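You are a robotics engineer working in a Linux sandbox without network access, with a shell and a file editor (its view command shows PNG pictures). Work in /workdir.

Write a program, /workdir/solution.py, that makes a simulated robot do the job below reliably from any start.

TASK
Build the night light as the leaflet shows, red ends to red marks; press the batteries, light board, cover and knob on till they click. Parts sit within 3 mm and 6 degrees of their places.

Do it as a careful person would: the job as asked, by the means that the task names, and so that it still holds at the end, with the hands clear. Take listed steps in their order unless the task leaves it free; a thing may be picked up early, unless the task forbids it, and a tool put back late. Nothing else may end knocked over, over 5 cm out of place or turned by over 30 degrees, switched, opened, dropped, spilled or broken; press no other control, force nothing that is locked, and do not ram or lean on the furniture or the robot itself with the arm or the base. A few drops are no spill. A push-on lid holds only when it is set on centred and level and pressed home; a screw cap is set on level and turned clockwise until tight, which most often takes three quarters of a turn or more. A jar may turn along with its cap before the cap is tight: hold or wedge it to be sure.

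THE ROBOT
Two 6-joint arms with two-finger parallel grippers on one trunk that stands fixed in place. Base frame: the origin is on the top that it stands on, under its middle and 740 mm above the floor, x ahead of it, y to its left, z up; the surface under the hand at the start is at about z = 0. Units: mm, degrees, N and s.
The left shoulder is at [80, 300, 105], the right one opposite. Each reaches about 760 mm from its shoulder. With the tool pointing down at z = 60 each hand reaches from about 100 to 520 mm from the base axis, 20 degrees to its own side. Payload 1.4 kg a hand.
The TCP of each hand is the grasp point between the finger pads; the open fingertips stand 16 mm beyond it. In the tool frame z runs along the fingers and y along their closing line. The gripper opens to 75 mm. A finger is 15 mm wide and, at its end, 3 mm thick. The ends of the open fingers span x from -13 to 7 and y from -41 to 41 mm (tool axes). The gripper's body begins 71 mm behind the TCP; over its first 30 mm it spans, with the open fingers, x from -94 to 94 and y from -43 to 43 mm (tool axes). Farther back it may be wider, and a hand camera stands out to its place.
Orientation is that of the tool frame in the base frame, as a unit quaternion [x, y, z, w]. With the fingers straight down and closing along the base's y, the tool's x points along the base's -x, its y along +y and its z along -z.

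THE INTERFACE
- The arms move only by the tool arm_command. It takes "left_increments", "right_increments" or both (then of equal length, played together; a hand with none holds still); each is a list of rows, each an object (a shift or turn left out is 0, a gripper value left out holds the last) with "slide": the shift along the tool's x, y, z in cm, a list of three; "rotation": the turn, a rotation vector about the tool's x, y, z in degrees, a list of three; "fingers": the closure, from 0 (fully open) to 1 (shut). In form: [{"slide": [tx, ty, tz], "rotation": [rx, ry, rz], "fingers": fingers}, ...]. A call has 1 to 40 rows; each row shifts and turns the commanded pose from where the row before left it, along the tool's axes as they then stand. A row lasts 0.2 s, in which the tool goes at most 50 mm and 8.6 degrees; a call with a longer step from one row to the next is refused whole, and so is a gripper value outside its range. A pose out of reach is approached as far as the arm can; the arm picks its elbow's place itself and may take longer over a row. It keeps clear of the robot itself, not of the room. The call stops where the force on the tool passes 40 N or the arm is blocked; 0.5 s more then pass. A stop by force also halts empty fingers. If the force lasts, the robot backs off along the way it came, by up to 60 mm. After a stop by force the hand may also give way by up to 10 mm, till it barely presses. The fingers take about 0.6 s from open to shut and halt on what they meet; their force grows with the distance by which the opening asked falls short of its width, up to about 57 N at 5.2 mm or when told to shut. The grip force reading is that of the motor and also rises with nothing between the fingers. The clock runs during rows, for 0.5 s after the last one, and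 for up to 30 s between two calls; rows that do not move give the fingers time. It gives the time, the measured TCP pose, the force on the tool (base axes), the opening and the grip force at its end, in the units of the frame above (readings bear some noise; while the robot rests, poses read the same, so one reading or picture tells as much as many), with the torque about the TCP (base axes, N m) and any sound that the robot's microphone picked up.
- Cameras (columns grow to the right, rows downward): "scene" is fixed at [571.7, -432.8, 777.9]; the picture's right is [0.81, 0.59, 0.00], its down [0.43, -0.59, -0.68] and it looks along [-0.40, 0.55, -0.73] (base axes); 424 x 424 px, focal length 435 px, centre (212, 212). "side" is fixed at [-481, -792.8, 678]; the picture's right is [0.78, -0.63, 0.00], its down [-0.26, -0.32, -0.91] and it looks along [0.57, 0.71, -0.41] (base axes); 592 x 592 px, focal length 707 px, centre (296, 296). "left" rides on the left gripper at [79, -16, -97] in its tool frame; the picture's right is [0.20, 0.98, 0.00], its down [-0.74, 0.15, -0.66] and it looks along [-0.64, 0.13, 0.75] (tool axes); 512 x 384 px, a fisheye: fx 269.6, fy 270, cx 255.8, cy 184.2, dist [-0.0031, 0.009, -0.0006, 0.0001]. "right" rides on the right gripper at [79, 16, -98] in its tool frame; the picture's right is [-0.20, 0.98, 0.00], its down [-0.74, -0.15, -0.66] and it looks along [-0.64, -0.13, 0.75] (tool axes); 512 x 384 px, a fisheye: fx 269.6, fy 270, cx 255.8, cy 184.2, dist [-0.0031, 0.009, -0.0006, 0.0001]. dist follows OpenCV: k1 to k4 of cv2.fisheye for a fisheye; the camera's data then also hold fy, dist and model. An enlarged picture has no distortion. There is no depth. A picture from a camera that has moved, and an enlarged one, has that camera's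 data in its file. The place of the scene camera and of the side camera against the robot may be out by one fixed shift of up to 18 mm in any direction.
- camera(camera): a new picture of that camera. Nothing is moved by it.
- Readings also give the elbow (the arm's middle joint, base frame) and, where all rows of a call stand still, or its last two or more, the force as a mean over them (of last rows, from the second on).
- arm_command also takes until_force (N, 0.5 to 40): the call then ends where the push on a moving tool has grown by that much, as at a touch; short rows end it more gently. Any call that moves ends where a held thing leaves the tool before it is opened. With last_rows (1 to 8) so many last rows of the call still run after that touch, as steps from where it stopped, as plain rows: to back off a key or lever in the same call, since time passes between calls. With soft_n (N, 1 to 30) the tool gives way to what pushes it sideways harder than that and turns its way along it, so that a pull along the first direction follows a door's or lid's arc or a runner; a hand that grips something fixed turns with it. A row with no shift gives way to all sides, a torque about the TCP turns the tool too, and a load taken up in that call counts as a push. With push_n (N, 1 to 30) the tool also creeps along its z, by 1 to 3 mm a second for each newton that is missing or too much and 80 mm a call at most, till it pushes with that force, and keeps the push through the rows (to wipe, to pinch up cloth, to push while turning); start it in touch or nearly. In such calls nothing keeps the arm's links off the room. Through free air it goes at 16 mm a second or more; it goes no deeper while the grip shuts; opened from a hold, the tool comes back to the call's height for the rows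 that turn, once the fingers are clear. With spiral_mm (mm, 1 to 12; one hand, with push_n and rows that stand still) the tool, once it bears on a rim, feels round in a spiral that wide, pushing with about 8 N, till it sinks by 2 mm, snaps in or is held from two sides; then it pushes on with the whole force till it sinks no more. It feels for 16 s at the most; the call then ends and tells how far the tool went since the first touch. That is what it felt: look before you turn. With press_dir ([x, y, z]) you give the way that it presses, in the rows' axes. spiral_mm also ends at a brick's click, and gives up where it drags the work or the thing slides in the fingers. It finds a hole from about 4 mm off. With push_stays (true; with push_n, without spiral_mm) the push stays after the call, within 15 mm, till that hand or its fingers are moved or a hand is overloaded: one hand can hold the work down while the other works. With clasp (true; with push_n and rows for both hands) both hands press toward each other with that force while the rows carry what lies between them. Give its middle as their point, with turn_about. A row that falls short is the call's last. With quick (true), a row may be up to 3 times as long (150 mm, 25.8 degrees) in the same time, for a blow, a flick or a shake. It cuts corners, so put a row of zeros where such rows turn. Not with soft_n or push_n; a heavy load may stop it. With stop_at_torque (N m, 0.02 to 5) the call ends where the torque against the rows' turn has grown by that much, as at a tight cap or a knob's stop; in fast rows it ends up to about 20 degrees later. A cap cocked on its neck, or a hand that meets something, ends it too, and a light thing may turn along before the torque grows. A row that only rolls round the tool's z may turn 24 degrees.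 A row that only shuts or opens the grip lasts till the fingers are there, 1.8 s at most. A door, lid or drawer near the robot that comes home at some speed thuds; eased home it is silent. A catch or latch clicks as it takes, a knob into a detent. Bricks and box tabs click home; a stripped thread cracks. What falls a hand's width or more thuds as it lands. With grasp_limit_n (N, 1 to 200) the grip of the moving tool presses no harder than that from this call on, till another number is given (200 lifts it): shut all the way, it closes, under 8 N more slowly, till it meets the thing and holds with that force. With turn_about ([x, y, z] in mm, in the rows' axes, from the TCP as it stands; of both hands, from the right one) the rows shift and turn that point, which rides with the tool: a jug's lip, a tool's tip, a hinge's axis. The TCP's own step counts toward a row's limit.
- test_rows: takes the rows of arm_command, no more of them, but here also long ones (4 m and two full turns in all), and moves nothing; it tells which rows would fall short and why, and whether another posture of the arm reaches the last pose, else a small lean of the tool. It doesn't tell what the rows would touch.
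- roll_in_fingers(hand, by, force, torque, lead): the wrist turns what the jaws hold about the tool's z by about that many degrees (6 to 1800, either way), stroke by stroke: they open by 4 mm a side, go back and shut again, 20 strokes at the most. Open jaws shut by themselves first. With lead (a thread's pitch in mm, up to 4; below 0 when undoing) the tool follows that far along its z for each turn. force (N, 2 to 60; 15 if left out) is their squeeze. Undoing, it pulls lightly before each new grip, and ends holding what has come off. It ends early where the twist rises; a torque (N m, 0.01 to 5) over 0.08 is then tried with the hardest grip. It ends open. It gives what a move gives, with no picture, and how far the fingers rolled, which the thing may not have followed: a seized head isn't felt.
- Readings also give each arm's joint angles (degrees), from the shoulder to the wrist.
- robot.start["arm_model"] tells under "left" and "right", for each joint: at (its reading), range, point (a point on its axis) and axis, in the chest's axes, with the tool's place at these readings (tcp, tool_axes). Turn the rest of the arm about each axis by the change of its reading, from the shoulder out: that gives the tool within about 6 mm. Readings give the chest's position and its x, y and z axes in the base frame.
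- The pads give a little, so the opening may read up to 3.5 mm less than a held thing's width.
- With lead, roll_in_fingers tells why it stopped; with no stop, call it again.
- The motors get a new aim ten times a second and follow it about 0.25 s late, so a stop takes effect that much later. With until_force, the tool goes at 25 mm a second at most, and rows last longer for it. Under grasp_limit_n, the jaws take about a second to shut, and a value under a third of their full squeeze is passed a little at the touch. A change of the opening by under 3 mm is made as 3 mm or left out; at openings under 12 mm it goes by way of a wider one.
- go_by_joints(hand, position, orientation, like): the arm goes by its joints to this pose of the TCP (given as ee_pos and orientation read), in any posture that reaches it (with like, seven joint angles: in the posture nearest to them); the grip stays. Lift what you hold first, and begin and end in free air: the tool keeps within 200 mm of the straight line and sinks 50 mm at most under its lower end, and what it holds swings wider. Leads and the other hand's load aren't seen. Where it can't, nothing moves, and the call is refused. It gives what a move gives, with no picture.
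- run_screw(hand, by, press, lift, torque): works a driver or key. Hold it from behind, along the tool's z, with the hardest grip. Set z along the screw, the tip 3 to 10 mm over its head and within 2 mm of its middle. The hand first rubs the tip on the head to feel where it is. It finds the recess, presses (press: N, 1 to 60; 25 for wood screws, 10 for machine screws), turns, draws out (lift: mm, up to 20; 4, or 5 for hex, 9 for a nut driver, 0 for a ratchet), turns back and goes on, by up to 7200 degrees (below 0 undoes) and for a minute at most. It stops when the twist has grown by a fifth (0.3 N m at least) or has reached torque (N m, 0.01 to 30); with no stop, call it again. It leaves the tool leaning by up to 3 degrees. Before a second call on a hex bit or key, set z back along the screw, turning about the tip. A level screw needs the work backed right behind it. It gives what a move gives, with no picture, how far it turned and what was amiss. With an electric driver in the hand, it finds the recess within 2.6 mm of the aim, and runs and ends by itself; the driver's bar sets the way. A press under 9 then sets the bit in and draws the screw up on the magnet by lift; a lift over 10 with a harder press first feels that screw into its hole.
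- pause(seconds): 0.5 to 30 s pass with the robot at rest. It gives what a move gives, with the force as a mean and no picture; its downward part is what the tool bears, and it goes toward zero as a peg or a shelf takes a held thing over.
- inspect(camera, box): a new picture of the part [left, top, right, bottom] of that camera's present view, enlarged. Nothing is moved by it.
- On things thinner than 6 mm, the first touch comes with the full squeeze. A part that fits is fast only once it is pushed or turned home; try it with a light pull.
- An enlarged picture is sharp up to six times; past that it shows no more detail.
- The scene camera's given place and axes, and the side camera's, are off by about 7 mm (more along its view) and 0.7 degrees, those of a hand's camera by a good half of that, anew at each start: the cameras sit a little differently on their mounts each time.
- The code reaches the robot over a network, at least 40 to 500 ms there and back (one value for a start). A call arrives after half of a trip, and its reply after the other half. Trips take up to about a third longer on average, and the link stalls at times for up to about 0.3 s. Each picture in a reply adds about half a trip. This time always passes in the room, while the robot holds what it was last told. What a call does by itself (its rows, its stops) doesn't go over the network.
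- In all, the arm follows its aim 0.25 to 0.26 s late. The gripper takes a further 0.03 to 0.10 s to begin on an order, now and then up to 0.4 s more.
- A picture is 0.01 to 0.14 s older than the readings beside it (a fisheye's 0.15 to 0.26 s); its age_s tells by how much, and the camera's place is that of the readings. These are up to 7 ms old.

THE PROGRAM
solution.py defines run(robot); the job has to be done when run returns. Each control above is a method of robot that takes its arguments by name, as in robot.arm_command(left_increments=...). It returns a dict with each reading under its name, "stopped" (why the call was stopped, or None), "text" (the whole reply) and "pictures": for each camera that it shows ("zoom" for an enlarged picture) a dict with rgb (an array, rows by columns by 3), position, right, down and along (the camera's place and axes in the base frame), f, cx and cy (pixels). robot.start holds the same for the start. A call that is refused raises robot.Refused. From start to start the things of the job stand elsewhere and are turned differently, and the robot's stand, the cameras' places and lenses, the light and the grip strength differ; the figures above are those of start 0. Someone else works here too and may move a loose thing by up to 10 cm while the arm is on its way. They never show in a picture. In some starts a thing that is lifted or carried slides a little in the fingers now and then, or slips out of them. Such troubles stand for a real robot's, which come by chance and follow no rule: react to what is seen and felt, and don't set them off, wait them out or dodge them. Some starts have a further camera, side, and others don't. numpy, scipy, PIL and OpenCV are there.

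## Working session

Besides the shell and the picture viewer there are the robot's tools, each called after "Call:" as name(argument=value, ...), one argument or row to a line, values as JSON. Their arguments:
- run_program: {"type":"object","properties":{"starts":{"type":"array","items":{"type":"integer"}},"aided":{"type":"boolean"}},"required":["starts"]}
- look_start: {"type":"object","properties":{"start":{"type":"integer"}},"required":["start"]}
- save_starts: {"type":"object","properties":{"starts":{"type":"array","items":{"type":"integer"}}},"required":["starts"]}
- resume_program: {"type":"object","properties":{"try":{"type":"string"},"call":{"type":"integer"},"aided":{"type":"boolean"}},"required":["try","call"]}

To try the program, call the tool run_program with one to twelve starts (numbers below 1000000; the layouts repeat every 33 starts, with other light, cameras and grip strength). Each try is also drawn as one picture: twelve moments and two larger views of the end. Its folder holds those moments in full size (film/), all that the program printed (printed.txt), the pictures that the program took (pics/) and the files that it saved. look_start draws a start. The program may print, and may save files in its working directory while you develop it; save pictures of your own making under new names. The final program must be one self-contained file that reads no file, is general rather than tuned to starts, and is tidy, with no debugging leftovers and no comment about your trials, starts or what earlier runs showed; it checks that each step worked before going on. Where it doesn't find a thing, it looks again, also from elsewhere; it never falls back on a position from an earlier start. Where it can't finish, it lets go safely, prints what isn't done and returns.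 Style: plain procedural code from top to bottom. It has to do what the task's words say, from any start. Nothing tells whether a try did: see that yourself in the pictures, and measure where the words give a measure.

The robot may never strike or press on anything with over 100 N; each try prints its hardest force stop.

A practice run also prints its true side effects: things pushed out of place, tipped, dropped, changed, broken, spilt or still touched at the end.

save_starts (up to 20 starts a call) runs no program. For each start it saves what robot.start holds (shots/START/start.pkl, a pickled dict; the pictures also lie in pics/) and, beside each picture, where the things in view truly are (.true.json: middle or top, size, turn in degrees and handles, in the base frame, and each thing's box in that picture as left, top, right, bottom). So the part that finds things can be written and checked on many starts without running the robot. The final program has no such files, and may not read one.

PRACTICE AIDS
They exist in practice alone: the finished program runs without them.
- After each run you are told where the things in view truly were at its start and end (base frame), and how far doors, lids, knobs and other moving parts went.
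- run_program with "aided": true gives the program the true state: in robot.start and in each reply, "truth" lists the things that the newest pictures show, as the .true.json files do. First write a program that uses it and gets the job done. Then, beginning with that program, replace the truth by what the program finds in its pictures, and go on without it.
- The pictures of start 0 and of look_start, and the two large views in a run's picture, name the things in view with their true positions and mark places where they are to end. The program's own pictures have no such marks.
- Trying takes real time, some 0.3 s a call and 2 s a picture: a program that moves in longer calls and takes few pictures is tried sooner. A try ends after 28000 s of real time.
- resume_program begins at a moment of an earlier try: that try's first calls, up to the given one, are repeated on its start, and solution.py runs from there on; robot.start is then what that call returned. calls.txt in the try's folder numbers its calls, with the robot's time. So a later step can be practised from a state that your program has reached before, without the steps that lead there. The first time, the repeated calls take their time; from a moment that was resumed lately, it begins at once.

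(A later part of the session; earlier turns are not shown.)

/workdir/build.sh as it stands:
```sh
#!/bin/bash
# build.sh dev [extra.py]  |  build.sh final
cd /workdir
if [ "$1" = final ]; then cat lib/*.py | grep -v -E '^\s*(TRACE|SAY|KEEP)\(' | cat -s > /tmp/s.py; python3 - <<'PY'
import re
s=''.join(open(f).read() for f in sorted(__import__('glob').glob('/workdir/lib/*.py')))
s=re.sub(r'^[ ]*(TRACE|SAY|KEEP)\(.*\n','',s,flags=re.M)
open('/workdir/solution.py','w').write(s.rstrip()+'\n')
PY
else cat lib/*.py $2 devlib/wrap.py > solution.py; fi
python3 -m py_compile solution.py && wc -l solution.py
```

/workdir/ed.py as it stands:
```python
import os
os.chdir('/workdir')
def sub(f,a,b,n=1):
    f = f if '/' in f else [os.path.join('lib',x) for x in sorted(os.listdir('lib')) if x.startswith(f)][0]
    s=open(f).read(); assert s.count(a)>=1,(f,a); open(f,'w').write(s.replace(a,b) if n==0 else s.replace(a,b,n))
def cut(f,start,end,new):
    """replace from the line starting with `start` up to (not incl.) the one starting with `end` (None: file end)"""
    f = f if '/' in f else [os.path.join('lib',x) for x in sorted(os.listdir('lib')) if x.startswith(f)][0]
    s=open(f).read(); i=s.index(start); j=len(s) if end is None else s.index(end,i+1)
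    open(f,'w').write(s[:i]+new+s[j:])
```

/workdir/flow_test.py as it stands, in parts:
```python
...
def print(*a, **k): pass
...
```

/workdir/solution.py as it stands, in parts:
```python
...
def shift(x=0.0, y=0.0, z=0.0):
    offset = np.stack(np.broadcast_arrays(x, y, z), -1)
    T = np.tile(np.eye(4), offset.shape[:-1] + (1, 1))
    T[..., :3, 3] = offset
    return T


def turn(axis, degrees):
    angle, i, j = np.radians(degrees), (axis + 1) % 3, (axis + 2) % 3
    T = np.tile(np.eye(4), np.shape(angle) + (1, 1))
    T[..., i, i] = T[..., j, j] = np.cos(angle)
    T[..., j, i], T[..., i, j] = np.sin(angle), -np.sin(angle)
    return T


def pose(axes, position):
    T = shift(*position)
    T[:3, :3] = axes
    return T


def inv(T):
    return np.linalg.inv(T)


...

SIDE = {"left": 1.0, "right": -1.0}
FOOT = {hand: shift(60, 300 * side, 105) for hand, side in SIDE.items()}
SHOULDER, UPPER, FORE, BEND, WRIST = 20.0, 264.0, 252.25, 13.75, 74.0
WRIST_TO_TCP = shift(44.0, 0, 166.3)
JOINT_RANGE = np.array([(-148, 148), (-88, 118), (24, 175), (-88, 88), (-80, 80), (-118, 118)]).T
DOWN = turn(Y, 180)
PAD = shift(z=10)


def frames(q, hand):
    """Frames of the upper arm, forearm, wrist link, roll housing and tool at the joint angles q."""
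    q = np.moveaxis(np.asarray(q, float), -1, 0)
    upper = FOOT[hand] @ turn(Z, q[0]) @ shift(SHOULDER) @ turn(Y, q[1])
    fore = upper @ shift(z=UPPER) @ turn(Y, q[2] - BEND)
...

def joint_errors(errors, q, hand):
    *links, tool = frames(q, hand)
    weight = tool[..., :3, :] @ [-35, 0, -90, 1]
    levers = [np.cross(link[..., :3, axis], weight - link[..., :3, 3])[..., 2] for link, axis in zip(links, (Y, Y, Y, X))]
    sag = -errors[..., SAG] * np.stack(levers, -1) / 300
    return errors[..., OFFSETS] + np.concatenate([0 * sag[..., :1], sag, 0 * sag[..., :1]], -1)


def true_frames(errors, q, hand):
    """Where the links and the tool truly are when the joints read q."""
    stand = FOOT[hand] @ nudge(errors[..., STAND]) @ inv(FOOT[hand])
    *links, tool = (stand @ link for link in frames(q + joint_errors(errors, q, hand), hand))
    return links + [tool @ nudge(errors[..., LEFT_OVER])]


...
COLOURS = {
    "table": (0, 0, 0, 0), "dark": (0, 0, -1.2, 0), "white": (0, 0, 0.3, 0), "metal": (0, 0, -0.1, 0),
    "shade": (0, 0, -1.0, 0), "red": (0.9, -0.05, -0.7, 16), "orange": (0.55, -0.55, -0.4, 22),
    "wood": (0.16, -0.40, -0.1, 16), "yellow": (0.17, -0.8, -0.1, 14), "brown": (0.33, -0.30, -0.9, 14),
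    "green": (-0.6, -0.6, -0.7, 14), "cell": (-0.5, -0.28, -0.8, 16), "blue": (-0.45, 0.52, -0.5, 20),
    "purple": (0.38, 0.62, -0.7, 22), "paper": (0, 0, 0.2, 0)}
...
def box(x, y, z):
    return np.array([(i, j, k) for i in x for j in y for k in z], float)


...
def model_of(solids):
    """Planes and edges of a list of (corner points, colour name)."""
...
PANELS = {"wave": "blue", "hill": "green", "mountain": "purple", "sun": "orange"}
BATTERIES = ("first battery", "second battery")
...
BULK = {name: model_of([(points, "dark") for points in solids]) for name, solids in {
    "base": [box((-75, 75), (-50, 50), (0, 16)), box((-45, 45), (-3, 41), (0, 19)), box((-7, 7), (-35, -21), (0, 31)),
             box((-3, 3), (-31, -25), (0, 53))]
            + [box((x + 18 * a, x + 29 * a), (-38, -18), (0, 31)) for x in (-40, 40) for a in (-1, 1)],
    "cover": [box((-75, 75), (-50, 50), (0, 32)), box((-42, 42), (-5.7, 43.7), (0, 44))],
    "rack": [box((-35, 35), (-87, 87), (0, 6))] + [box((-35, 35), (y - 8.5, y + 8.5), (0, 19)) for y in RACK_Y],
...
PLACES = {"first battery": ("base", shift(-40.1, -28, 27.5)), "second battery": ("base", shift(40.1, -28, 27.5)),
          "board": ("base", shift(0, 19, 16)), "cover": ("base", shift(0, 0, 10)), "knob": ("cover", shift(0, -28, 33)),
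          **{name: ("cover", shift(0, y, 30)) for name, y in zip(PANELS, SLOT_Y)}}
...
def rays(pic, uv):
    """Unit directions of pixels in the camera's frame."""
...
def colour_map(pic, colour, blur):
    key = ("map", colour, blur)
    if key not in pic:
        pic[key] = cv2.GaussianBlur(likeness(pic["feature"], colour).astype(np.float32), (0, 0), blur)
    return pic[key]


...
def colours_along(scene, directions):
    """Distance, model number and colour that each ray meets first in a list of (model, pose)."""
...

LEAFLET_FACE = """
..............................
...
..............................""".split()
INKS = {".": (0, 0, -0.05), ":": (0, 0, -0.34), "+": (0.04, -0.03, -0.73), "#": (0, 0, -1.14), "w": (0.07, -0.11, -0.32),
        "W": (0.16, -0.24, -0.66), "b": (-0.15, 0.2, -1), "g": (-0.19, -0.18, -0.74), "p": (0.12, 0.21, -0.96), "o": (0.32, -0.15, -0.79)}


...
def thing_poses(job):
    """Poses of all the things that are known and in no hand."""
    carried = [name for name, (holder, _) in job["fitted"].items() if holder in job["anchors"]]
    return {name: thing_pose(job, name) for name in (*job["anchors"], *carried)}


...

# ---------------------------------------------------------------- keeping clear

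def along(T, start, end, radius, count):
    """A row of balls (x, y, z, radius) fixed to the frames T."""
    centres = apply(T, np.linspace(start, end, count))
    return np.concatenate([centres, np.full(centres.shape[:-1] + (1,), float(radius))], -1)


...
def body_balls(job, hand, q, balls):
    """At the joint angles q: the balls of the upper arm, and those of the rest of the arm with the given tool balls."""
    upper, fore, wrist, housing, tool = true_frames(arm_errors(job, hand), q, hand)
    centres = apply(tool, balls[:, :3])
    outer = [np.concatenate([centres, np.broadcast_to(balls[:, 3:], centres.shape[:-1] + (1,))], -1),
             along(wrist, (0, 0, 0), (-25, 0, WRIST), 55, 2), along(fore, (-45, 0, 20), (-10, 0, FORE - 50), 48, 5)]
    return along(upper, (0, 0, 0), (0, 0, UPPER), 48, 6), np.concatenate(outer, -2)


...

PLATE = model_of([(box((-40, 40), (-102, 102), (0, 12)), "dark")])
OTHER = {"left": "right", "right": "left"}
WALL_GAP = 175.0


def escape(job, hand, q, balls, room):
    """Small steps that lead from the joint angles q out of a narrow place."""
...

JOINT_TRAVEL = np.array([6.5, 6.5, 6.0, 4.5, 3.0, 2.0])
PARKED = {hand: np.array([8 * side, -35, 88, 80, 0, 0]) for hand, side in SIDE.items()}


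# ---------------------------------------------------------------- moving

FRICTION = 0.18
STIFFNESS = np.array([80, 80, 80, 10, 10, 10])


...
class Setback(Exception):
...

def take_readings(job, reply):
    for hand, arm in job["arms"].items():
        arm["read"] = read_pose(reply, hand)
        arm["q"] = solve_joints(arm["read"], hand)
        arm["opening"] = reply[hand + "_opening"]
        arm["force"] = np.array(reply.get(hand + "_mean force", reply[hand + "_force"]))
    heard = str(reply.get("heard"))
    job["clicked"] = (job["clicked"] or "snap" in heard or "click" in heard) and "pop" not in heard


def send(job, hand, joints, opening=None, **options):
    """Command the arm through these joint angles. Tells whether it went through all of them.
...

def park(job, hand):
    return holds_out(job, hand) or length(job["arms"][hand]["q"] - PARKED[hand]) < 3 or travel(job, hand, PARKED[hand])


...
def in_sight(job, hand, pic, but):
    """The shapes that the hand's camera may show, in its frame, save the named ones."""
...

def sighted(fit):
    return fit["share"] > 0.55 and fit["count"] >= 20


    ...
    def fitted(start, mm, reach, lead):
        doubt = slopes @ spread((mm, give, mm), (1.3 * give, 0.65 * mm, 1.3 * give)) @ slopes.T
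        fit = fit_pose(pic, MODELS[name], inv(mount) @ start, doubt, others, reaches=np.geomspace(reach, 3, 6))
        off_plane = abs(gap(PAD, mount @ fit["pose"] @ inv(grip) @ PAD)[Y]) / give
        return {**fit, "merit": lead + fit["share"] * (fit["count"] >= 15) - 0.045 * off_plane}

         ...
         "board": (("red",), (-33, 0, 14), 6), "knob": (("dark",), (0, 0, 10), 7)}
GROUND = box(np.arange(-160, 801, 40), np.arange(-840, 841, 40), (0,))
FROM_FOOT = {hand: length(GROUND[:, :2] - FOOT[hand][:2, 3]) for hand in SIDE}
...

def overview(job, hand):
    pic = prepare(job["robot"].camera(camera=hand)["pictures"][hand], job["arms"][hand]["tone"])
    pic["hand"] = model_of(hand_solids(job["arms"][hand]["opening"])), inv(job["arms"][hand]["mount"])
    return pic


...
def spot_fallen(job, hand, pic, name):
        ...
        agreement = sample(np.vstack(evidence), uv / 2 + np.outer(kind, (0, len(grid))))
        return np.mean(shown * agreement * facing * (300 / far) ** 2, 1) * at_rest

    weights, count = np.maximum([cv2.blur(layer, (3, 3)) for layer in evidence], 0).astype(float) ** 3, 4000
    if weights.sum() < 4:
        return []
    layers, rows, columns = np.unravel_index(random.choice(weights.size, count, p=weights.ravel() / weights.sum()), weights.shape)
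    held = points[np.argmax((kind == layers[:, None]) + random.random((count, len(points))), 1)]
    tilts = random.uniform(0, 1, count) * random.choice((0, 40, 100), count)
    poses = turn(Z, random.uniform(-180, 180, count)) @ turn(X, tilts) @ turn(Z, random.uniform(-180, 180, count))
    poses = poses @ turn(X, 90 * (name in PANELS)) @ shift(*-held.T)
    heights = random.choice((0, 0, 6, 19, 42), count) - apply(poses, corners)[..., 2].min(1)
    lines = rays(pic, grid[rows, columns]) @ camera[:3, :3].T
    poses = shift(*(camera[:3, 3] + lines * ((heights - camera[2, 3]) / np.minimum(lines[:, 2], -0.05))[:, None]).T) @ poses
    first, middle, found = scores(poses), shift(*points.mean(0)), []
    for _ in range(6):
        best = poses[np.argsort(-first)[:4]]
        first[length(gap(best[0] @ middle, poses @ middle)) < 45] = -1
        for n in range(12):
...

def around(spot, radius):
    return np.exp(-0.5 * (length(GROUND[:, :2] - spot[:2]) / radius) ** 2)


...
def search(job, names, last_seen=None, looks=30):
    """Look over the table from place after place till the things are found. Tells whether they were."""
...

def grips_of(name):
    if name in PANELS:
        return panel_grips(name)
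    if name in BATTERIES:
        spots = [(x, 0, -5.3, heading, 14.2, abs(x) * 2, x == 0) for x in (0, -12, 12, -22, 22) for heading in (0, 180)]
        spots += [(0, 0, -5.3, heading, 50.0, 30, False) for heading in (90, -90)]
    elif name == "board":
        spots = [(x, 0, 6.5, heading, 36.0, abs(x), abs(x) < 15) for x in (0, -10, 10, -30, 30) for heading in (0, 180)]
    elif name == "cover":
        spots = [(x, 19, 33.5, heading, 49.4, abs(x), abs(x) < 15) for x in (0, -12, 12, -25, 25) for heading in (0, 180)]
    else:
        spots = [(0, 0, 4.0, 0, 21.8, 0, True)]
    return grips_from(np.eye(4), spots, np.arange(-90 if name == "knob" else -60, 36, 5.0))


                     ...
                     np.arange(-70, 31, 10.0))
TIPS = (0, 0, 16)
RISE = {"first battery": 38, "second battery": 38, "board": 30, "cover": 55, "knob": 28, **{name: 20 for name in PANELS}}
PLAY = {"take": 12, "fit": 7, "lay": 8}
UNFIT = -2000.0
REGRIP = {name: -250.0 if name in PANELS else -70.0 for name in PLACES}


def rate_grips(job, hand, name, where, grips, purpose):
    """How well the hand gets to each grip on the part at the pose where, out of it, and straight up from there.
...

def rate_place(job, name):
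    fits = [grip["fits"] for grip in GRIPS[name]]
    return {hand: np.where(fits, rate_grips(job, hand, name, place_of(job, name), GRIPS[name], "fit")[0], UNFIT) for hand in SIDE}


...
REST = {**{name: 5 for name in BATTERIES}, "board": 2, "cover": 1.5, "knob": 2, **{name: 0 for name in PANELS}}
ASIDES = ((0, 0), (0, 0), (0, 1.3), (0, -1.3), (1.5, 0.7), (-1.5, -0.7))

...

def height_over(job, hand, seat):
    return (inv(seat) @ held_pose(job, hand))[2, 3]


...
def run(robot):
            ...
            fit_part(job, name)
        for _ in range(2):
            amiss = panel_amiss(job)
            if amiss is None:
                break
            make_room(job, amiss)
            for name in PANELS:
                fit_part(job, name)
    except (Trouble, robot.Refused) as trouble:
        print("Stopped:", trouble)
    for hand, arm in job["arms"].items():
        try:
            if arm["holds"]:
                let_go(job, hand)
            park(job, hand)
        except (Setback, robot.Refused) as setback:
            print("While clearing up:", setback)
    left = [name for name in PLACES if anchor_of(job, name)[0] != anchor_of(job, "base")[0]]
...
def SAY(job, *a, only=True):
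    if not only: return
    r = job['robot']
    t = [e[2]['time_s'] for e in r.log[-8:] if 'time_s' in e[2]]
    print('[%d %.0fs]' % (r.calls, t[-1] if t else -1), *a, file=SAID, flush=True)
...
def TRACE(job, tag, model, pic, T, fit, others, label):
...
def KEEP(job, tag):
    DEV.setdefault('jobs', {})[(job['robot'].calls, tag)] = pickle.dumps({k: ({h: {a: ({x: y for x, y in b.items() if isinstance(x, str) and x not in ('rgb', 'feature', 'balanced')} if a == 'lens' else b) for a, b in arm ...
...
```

```bash
cd /workdir && cat > t.py <<'EOF'
from ed import *
sub('10','''SIDE = {"left": 1.0, "right": -1.0}
FOOT = {hand: shift(60, 300 * side, 105) for hand, side in SIDE.items()}
SHOULDER, UPPER, FORE, BEND, WRIST = 20.0, 264.0, 252.25, 13.75, 74.0
WRIST_TO_TCP = shift(44.0, 0, 166.3)
JOINT_RANGE = np.array([(-148, 148), (-88, 118), (24, 175), (-88, 88), (-80, 80), (-118, 118)]).T
DOWN = turn(Y, 180)
PAD = shift(z=10)
''','''SIDE = {"left": 1.0, "right": -1.0}
OTHER = {"left": "right", "right": "left"}
FOOT = {hand: shift(60, 300 * side, 105) for hand, side in SIDE.items()}
SHOULDER, UPPER, FORE, WRIST = 20.0, 264.0, 252.25, 74.0
BEND = 13.75  # degrees between the forearm's axis and the line from the elbow to the wrist
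WRIST_TO_TCP = shift(44.0, 0, 166.3)
JOINT_RANGE = np.array([(-148, 148), (-88, 118), (24, 175), (-88, 88), (-80, 80), (-118, 118)]).T
JOINT_TRAVEL = np.array([6.5, 6.5, 6.0, 4.5, 3.0, 2.0])  # about how far the hand goes for a degree of each joint
PARKED = {hand: np.array([8 * side, -35, 88, 80, 0, 0]) for hand, side in SIDE.items()}
DOWN = turn(Y, 180)
PAD = shift(z=10)  # where the pads hold a thing, in the tool's frame
TIPS = (0, 0, 16)
''')
sub('50','''PLATE = model_of([(box((-40, 40), (-102, 102), (0, 12)), "dark")])
OTHER = {"left": "right", "right": "left"}
WALL_GAP = 175.0


''','')
sub('50','''

JOINT_TRAVEL = np.array([6.5, 6.5, 6.0, 4.5, 3.0, 2.0])
PARKED = {hand: np.array([8 * side, -35, 88, 80, 0, 0]) for hand, side in SIDE.items()}
''','')
sub('50','''keeping clear

''','''keeping clear

PLATE = model_of([(box((-40, 40), (-102, 102), (0, 12)), "dark")])  # what an arm stands on
WALL_GAP = 175.0  # how far the arms may go beyond the things seen on the table, as there may be a wall


''')
sub('60','''TIPS = (0, 0, 16)
RISE = {"first battery": 38, "second battery": 38, "board": 30, "cover": 55, "knob": 28, **{name: 20 for name in PANELS}}
PLAY = {"take": 12, "fit": 7, "lay": 8}
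UNFIT = -2000.0
REGRIP = {name: -250.0 if name in PANELS else -70.0 for name in PLACES}
''','''
# How far the hand goes straight in to a part and out with it, and by how much wider than the part the fingers are then open.
RISE = {**{name: 38 for name in BATTERIES}, "board": 30, "cover": 55, "knob": 28, **{name: 20 for name in PANELS}}
PLAY = {"take": 12, "fit": 7, "lay": 8}

# The scores of a grip that cannot be made, and of one that has to be changed before the part can be fitted.
UNFIT = -2000.0
REGRIP = {name: -250.0 if name in PANELS else -70.0 for name in PLACES}
''')
sub('55','''FRICTION = 0.18
STIFFNESS = np.array([80, 80, 80, 10, 10, 10])
''','''FRICTION = 0.18  # degrees by which a moving joint trails its aim
STIFFNESS = np.array([80, 80, 80, 10, 10, 10])  # N m for a radian of each joint
''')
sub('35','''LEAFLET_FACE = """''','''# Its face, coarsely; INKS gives the tone of each character as in COLOURS.
LEAFLET_FACE = """''')
sub('70','''ASIDES = (''','''
# Where a part is aimed against its place, attempt after attempt.
ASIDES = (''')
sub('58','''GROUND = box(''','''
# Spots all over the table, and their distances from each arm.
GROUND = box(''')
EOF
python3 t.py && ./build.sh final && cat > lint.py <<'EOF'
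import ast,re,collections
src=open('/workdir/solution.py').read(); tree=ast.parse(src)
loads=collections.Counter(n.id for n in ast.walk(tree) if isinstance(n,ast.Name) and isinstance(n.ctx,ast.Load))
for n in tree.body:
    if isinstance(n,(ast.FunctionDef,ast.ClassDef)) and not loads[n.name]: print('unused def',n.name)
    if isinstance(n,ast.Assign):
        for t in ast.walk(n):
            if isinstance(t,ast.Name) and isinstance(t.ctx,ast.Store) and not loads[t.id]: print('unused const',t.id)
for f in ast.walk(tree):
    if isinstance(f,ast.FunctionDef):
        L={n.id for n in ast.walk(f) if isinstance(n,ast.Name) and isinstance(n.ctx,ast.Load)}
        S={n.id for n in ast.walk(f) if isinstance(n,ast.Name) and isinstance(n.ctx,ast.Store)}|{a.arg for a in f.args.args}
        if S-L-{'_'}: print(f.name,'unused',S-L-{'_'})
print('no docstring:',[f.name for f in tree.body if isinstance(f,ast.FunctionDef) and not ast.get_docstring(f)])
print('long:',[(i+1,len(l)) for i,l in enumerate(src.split('\n')) if len(l)>132])
keys=collections.Counter(re.findall(r'"([a-z ]+)"',src)); print('once:',[k for k,c in keys.items() if c==1 and len(k)<16])
print([l for l in src.split('\n') if re.search(r'open\(|pickle|truth|TRACE|SAY|KEEP|\btrial|\bstart \d',l)])
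import itertools
print('blank runs',collections.Counter(len(list(g)) for k,g in itertools.groupby(src.split('\n'),lambda l:l=='') if k))
EOF
python3 lint.py
```

```text
2288 solution.py
unused def run
body_balls unused {'housing'}
no docstring: ['shift', 'turn', 'pose', 'inv', 'apply', 'length', 'ramp', 'joint_errors', 'box', 'base_solids', 'cover_solids', 'board_solids', 'battery_solids', 'knob_solids', 'slab', 'panel_solids', 'rack_solids', 'rest_solids', 'leaflet_solids', 'log_colour', 'inside', 'sample', 'colour_map', 'arm_errors', 'tool_pose', 'camera_pose', 'held_pose', 'thing_pose', 'forget', 'place_of', 'at_place', 'read_pose', 'take_readings', 'park', 'set_fingers', 'sighted', 'overview', 'place_leaflet', 'around', 'nearer_hand', 'grips_of', 'rate_place', 'joints_for', 'from_arms', 'height_over', 'run']
long: [(607, 138), (636, 135), (834, 134), (867, 140), (1226, 133), (1289, 136), (1362, 141), (1439, 138), (1441, 140), (1490, 133), (1723, 134), (2002, 135)]
once: ['table', 'down', 'along', 'position', 'map', 'edge', 't', 'w', 'b', 'g', 'p', 'o', 'oddness', 'heard', 'snap', 'click', 'pop', 'slide', 'rotation', 'fingers', 'text', 'zoom', 'scene', 'side', ' has moved', ' was to go', ' was not found', ' leans', ' arm is blocked']
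[]
blank runs Counter({2: 190, 1: 57})
```

```bash
cd /workdir && awk 'length>132 {print NR": "$0}' solution.py; sed -n 1,12p solution.py
```

```text
607:         "W": (0.16, -0.24, -0.66), "b": (-0.15, 0.2, -1), "g": (-0.19, -0.18, -0.74), "p": (0.12, 0.21, -0.96), "o": (0.32, -0.15, -0.79)}
636:         steps = np.vstack([steps[:1], steps[random.integers(len(steps), size=200)] + random.normal(0, 1, (200, 6)) * size * 0.72 ** n])
834:     return np.array(balls + [(x, -SIDE[hand] * y, z, r) for x, y, z, r in ((84, 16, -106, 25), (52, 8, -114, 16), (20, 0, -120, 18))])
867:     shapes = [(BULK[name], T) for name, T in thing_poses(job).items() if name != without] + [(PLATE, FOOT[h] @ shift(z=-105)) for h in SIDE]
1226:         fits += [fitted(PAD @ shift(*down * mm) @ turn(Y, a) @ inv(PAD) @ grip, 3.0, 13, 0) for mm in (-4, 3, 9) for a in (-5, 0, 5)]
1289:     aims = turn(Z, random.uniform(-180, 180, count)) @ turn(X, random.uniform(0, 55, count)) @ turn(Z, random.uniform(-180, 180, count))
1362:     near, far = (cv2.GaussianBlur(like, (0, 0), k * size / cell) / (cv2.GaussianBlur(seen, (0, 0), k * size / cell) + 0.1) for k in (1, 2.5))
1439:     depth, _, known = (v.reshape(grid.shape[:2]) for v in colours_along(in_sight(job, hand, pic, [name]), rays(pic, grid).reshape(-1, 3)))
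1441:     explained = np.max([colour_map(pic, c, 1)[::2, ::2] * cv2.dilate(np.float32(known == c), np.ones((5, 5))) for c in np.unique(known)], 0)
1490:     """Find a thing on the table in a hand's picture. Gives how well each spot of the ground shows, and how much it looks like it."""
1723:     scores, turns, lifts, _ = rate_grips(job, hand, arm["holds"], where, [{"tool": inv(arm["grip"]), "width": arm["width"]}], purpose)
2002:         if not send(job, hand, np.vstack([np.linspace(arm["aim"], aim, 5)[1:]] + [aim] * 3)) or job["clicked"] or arm["force"][Z] > 30:
"""Builds the night light: two batteries, light board, cover, knob and four panels go onto the lamp base.

All lengths are in mm. A pose is a 4 x 4 matrix; most functions also take stacks of poses.
"""
import re

import cv2
import numpy as np
from scipy.spatial import ConvexHull
from scipy.spatial.transform import Rotation

X, Y, Z = range(3)
```

```bash
cd /workdir && cat > t.py <<'EOF'
from ed import *
sub('10','''"""Builds the night light: two batteries, light board, cover, knob and four panels go onto the lamp base.

All lengths are in mm. A pose is a 4 x 4 matrix; most functions also take stacks of poses.
"""''','''"""Builds the night light: two batteries, light board, cover, knob and four panels go onto the lamp base.

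The things are found by fitting their shapes to the hands' pictures; each sighting also corrects what the arms read.
Part after part is then taken, brought over its place, pressed home or slotted in, and looked at.

Lengths are in mm and angles in degrees. A pose is a 4 x 4 matrix; most functions also take stacks of poses.
"""''')
sub('10','''def joint_errors(errors, q, hand):
''','''def joint_errors(errors, q, hand):
    """By how much the joints truly stand off their readings q."""
''')
sub('35','''INKS = {".": (0, 0, -0.05), ":": (0, 0, -0.34), "+": (0.04, -0.03, -0.73), "#": (0, 0, -1.14), "w": (0.07, -0.11, -0.32),
        "W": (0.16, -0.24, -0.66), "b": (-0.15, 0.2, -1), "g": (-0.19, -0.18, -0.74), "p": (0.12, 0.21, -0.96), "o": (0.32, -0.15, -0.79)}''',
'''INKS = {".": (0, 0, -0.05), ":": (0, 0, -0.34), "+": (0.04, -0.03, -0.73), "#": (0, 0, -1.14),
        "w": (0.07, -0.11, -0.32), "W": (0.16, -0.24, -0.66), "b": (-0.15, 0.2, -1), "g": (-0.19, -0.18, -0.74),
        "p": (0.12, 0.21, -0.96), "o": (0.32, -0.15, -0.79)}''')
sub('35','''        steps = np.vstack([steps[:1], steps[random.integers(len(steps), size=200)] + random.normal(0, 1, (200, 6)) * size * 0.72 ** n])
''','''        varied = steps[random.integers(len(steps), size=200)] + random.normal(0, 1, (200, 6)) * size * 0.72 ** n
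        steps = np.vstack([steps[:1], varied])
''')
sub('50','''    return np.array(balls + [(x, -SIDE[hand] * y, z, r) for x, y, z, r in ((84, 16, -106, 25), (52, 8, -114, 16), (20, 0, -120, 18))])
''','''    camera = ((84, 16, -106, 25), (52, 8, -114, 16), (20, 0, -120, 18))
    return np.array(balls + [(x, -SIDE[hand] * y, z, r) for x, y, z, r in camera])
''')
sub('50','''    shapes = [(BULK[name], T) for name, T in thing_poses(job).items() if name != without] + [(PLATE, FOOT[h] @ shift(z=-105)) for h in SIDE]
''','''    shapes = [(BULK[name], T) for name, T in thing_poses(job).items() if name != without]
    shapes += [(PLATE, FOOT[h] @ shift(z=-105)) for h in SIDE]
''')
sub('50','''    upper, fore, wrist, housing, tool = true_frames(''','''    upper, fore, wrist, _, tool = true_frames(''')
sub('57','''        fits += [fitted(PAD @ shift(*down * mm) @ turn(Y, a) @ inv(PAD) @ grip, 3.0, 13, 0) for mm in (-4, 3, 9) for a in (-5, 0, 5)]
''','''        slides = [shift(*down * mm) @ turn(Y, degrees) for mm in (-4, 3, 9) for degrees in (-5, 0, 5)]
        fits += [fitted(PAD @ slide @ inv(PAD) @ grip, 3.0, 13, 0) for slide in slides]
''')
sub('57','''    aims = turn(Z, random.uniform(-180, 180, count)) @ turn(X, random.uniform(0, 55, count)) @ turn(Z, random.uniform(-180, 180, count))
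''','''    aims = random_turns(random, random.uniform(0, 55, count))
''')
sub('58','''    tilts = random.uniform(0, 1, count) * random.choice((0, 40, 100), count)
    poses = turn(Z, random.uniform(-180, 180, count)) @ turn(X, tilts) @ turn(Z, random.uniform(-180, 180, count))
''','''    poses = random_turns(random, random.uniform(0, 1, count) * random.choice((0, 40, 100), count))
''')
sub('10','''def pose(axes, position):''','''def random_turns(random, tilts):
    """Turns that tilt the upright by these angles, and are otherwise left to chance."""
    return turn(Z, random.uniform(-180, 180, len(tilts))) @ turn(X, tilts) @ turn(Z, random.uniform(-180, 180, len(tilts)))


def pose(axes, position):''')
sub('58','''    near, far = (cv2.GaussianBlur(like, (0, 0), k * size / cell) / (cv2.GaussianBlur(seen, (0, 0), k * size / cell) + 0.1) for k in (1, 2.5))
''','''    near, far = (cv2.GaussianBlur(like, (0, 0), blur) / (cv2.GaussianBlur(seen, (0, 0), blur) + 0.1)
                 for blur in (size / cell, 2.5 * size / cell))
''')
sub('58','''    depth, _, known = (v.reshape(grid.shape[:2]) for v in colours_along(in_sight(job, hand, pic, [name]), rays(pic, grid).reshape(-1, 3)))
''','''    scene = in_sight(job, hand, pic, [name])
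    depth, _, known = (v.reshape(grid.shape[:2]) for v in colours_along(scene, rays(pic, grid).reshape(-1, 3)))
''')
sub('58','''    explained = np.max([colour_map(pic, c, 1)[::2, ::2] * cv2.dilate(np.float32(known == c), np.ones((5, 5))) for c in np.unique(known)], 0)
''','''    explained = np.max([colour_map(pic, c, 1)[::2, ::2] * cv2.dilate(np.float32(known == c), np.ones((5, 5)))
                        for c in np.unique(known)], 0)
''')
sub('58','''    """Find a thing on the table in a hand's picture. Gives how well each spot of the ground shows, and how much it looks like it."""''',
'''    """Find a thing on the table in a hand's picture.

    Gives for each spot of the ground how well it shows, and how much it looks like the thing."""''')
sub('60','''    scores, turns, lifts, _ = rate_grips(job, hand, arm["holds"], where, [{"tool": inv(arm["grip"]), "width": arm["width"]}], purpose)
''','''    grip = {"tool": inv(arm["grip"]), "width": arm["width"]}
    scores, turns, lifts, _ = rate_grips(job, hand, arm["holds"], where, [grip], purpose)
''')
sub('60','''def rate_place(job, name):
''','''def rate_place(job, name):
    """For each hand, how well each grip serves to fit the part."""
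''')
sub('60','''def grips_of(name):
''','''def grips_of(name):
    """All the grips on a part. A spot is (x, y, height of the fingertips, heading, width, cost, whether it serves to fit)."""
''')
sub('70','''        if not send(job, hand, np.vstack([np.linspace(arm["aim"], aim, 5)[1:]] + [aim] * 3)) or job["clicked"] or arm["force"][Z] > 30:
''','''        through = send(job, hand, np.vstack([np.linspace(arm["aim"], aim, 5)[1:]] + [aim] * 3))
        if job["clicked"] or not through or arm["force"][Z] > 30:
''')
sub('70','''def height_over(job, hand, seat):
''','''def height_over(job, hand, seat):
    """How high the held part is over the pose seat."""
''')
sub('55','''def take_readings(job, reply):
''','''def take_readings(job, reply):
    """Note where the arms are, and whether a part was heard to click home or to pop out again."""
''')
sub('55','''def park(job, hand):
''','''def park(job, hand):
    """Get an arm out of the other one's way, unless it holds a part out to it."""
''')
sub('57','''def sighted(fit):
''','''def sighted(fit):
    """Whether enough of the outline was found."""
''')
sub('58','''def overview(job, hand):
''','''def overview(job, hand):
    """The whole view of a hand's camera."""
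''')
sub('58','''def around(spot, radius):
''','''def around(spot, radius):
    """Weights for the ground that fall off from a spot."""
''')
sub('90','''    except (Trouble, robot.Refused) as trouble:
        print("Stopped:", trouble)''','''    except (Trouble, robot.Refused, ValueError) as trouble:
        print("Stopped:", trouble)''')
EOF
python3 t.py && ./build.sh final && python3 lint.py && sed -n '/^def run/,$p' solution.py
```

```text
2316 solution.py
unused def run
no docstring: ['shift', 'turn', 'pose', 'inv', 'apply', 'length', 'ramp', 'box', 'base_solids', 'cover_solids', 'board_solids', 'battery_solids', 'knob_solids', 'slab', 'panel_solids', 'rack_solids', 'rest_solids', 'leaflet_solids', 'log_colour', 'inside', 'sample', 'colour_map', 'arm_errors', 'tool_pose', 'camera_pose', 'held_pose', 'thing_pose', 'forget', 'place_of', 'at_place', 'read_pose', 'set_fingers', 'place_leaflet', 'nearer_hand', 'joints_for', 'from_arms', 'run']
long: []
once: ['table', 'down', 'along', 'position', 'map', 'edge', 't', 'w', 'b', 'g', 'p', 'o', 'oddness', 'heard', 'snap', 'click', 'pop', 'slide', 'rotation', 'fingers', 'text', 'zoom', 'scene', 'side', ' has moved', ' was to go', ' was not found', ' leans', ' arm is blocked']
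[]
blank runs Counter({2: 191, 1: 59})
def run(robot):
    job = begin(robot)
    try:
        for hand in SIDE:
            raise_hand(job, hand)
            if not find_mount(job, hand) and park(job, hand):
                find_mount(job, hand)
        survey(job)
        for name in PLACES:
            fit_part(job, name)
        for _ in range(2):
            amiss = panel_amiss(job)
            if amiss is None:
                break
            make_room(job, amiss)
            for name in PANELS:
                fit_part(job, name)
    except (Trouble, robot.Refused, ValueError) as trouble:
        print("Stopped:", trouble)
    for hand, arm in job["arms"].items():
        try:
            if arm["holds"]:
                let_go(job, hand)
            park(job, hand)
        except (Setback, robot.Refused) as setback:
            print("While clearing up:", setback)
    left = [name for name in PLACES if anchor_of(job, name)[0] != anchor_of(job, "base")[0]]
    print("Not fitted: " + ", ".join(left) if left else "The night light is built.")
```

```bash
cd /workdir && ./build.sh dev
```

```text
2403 solution.py
```

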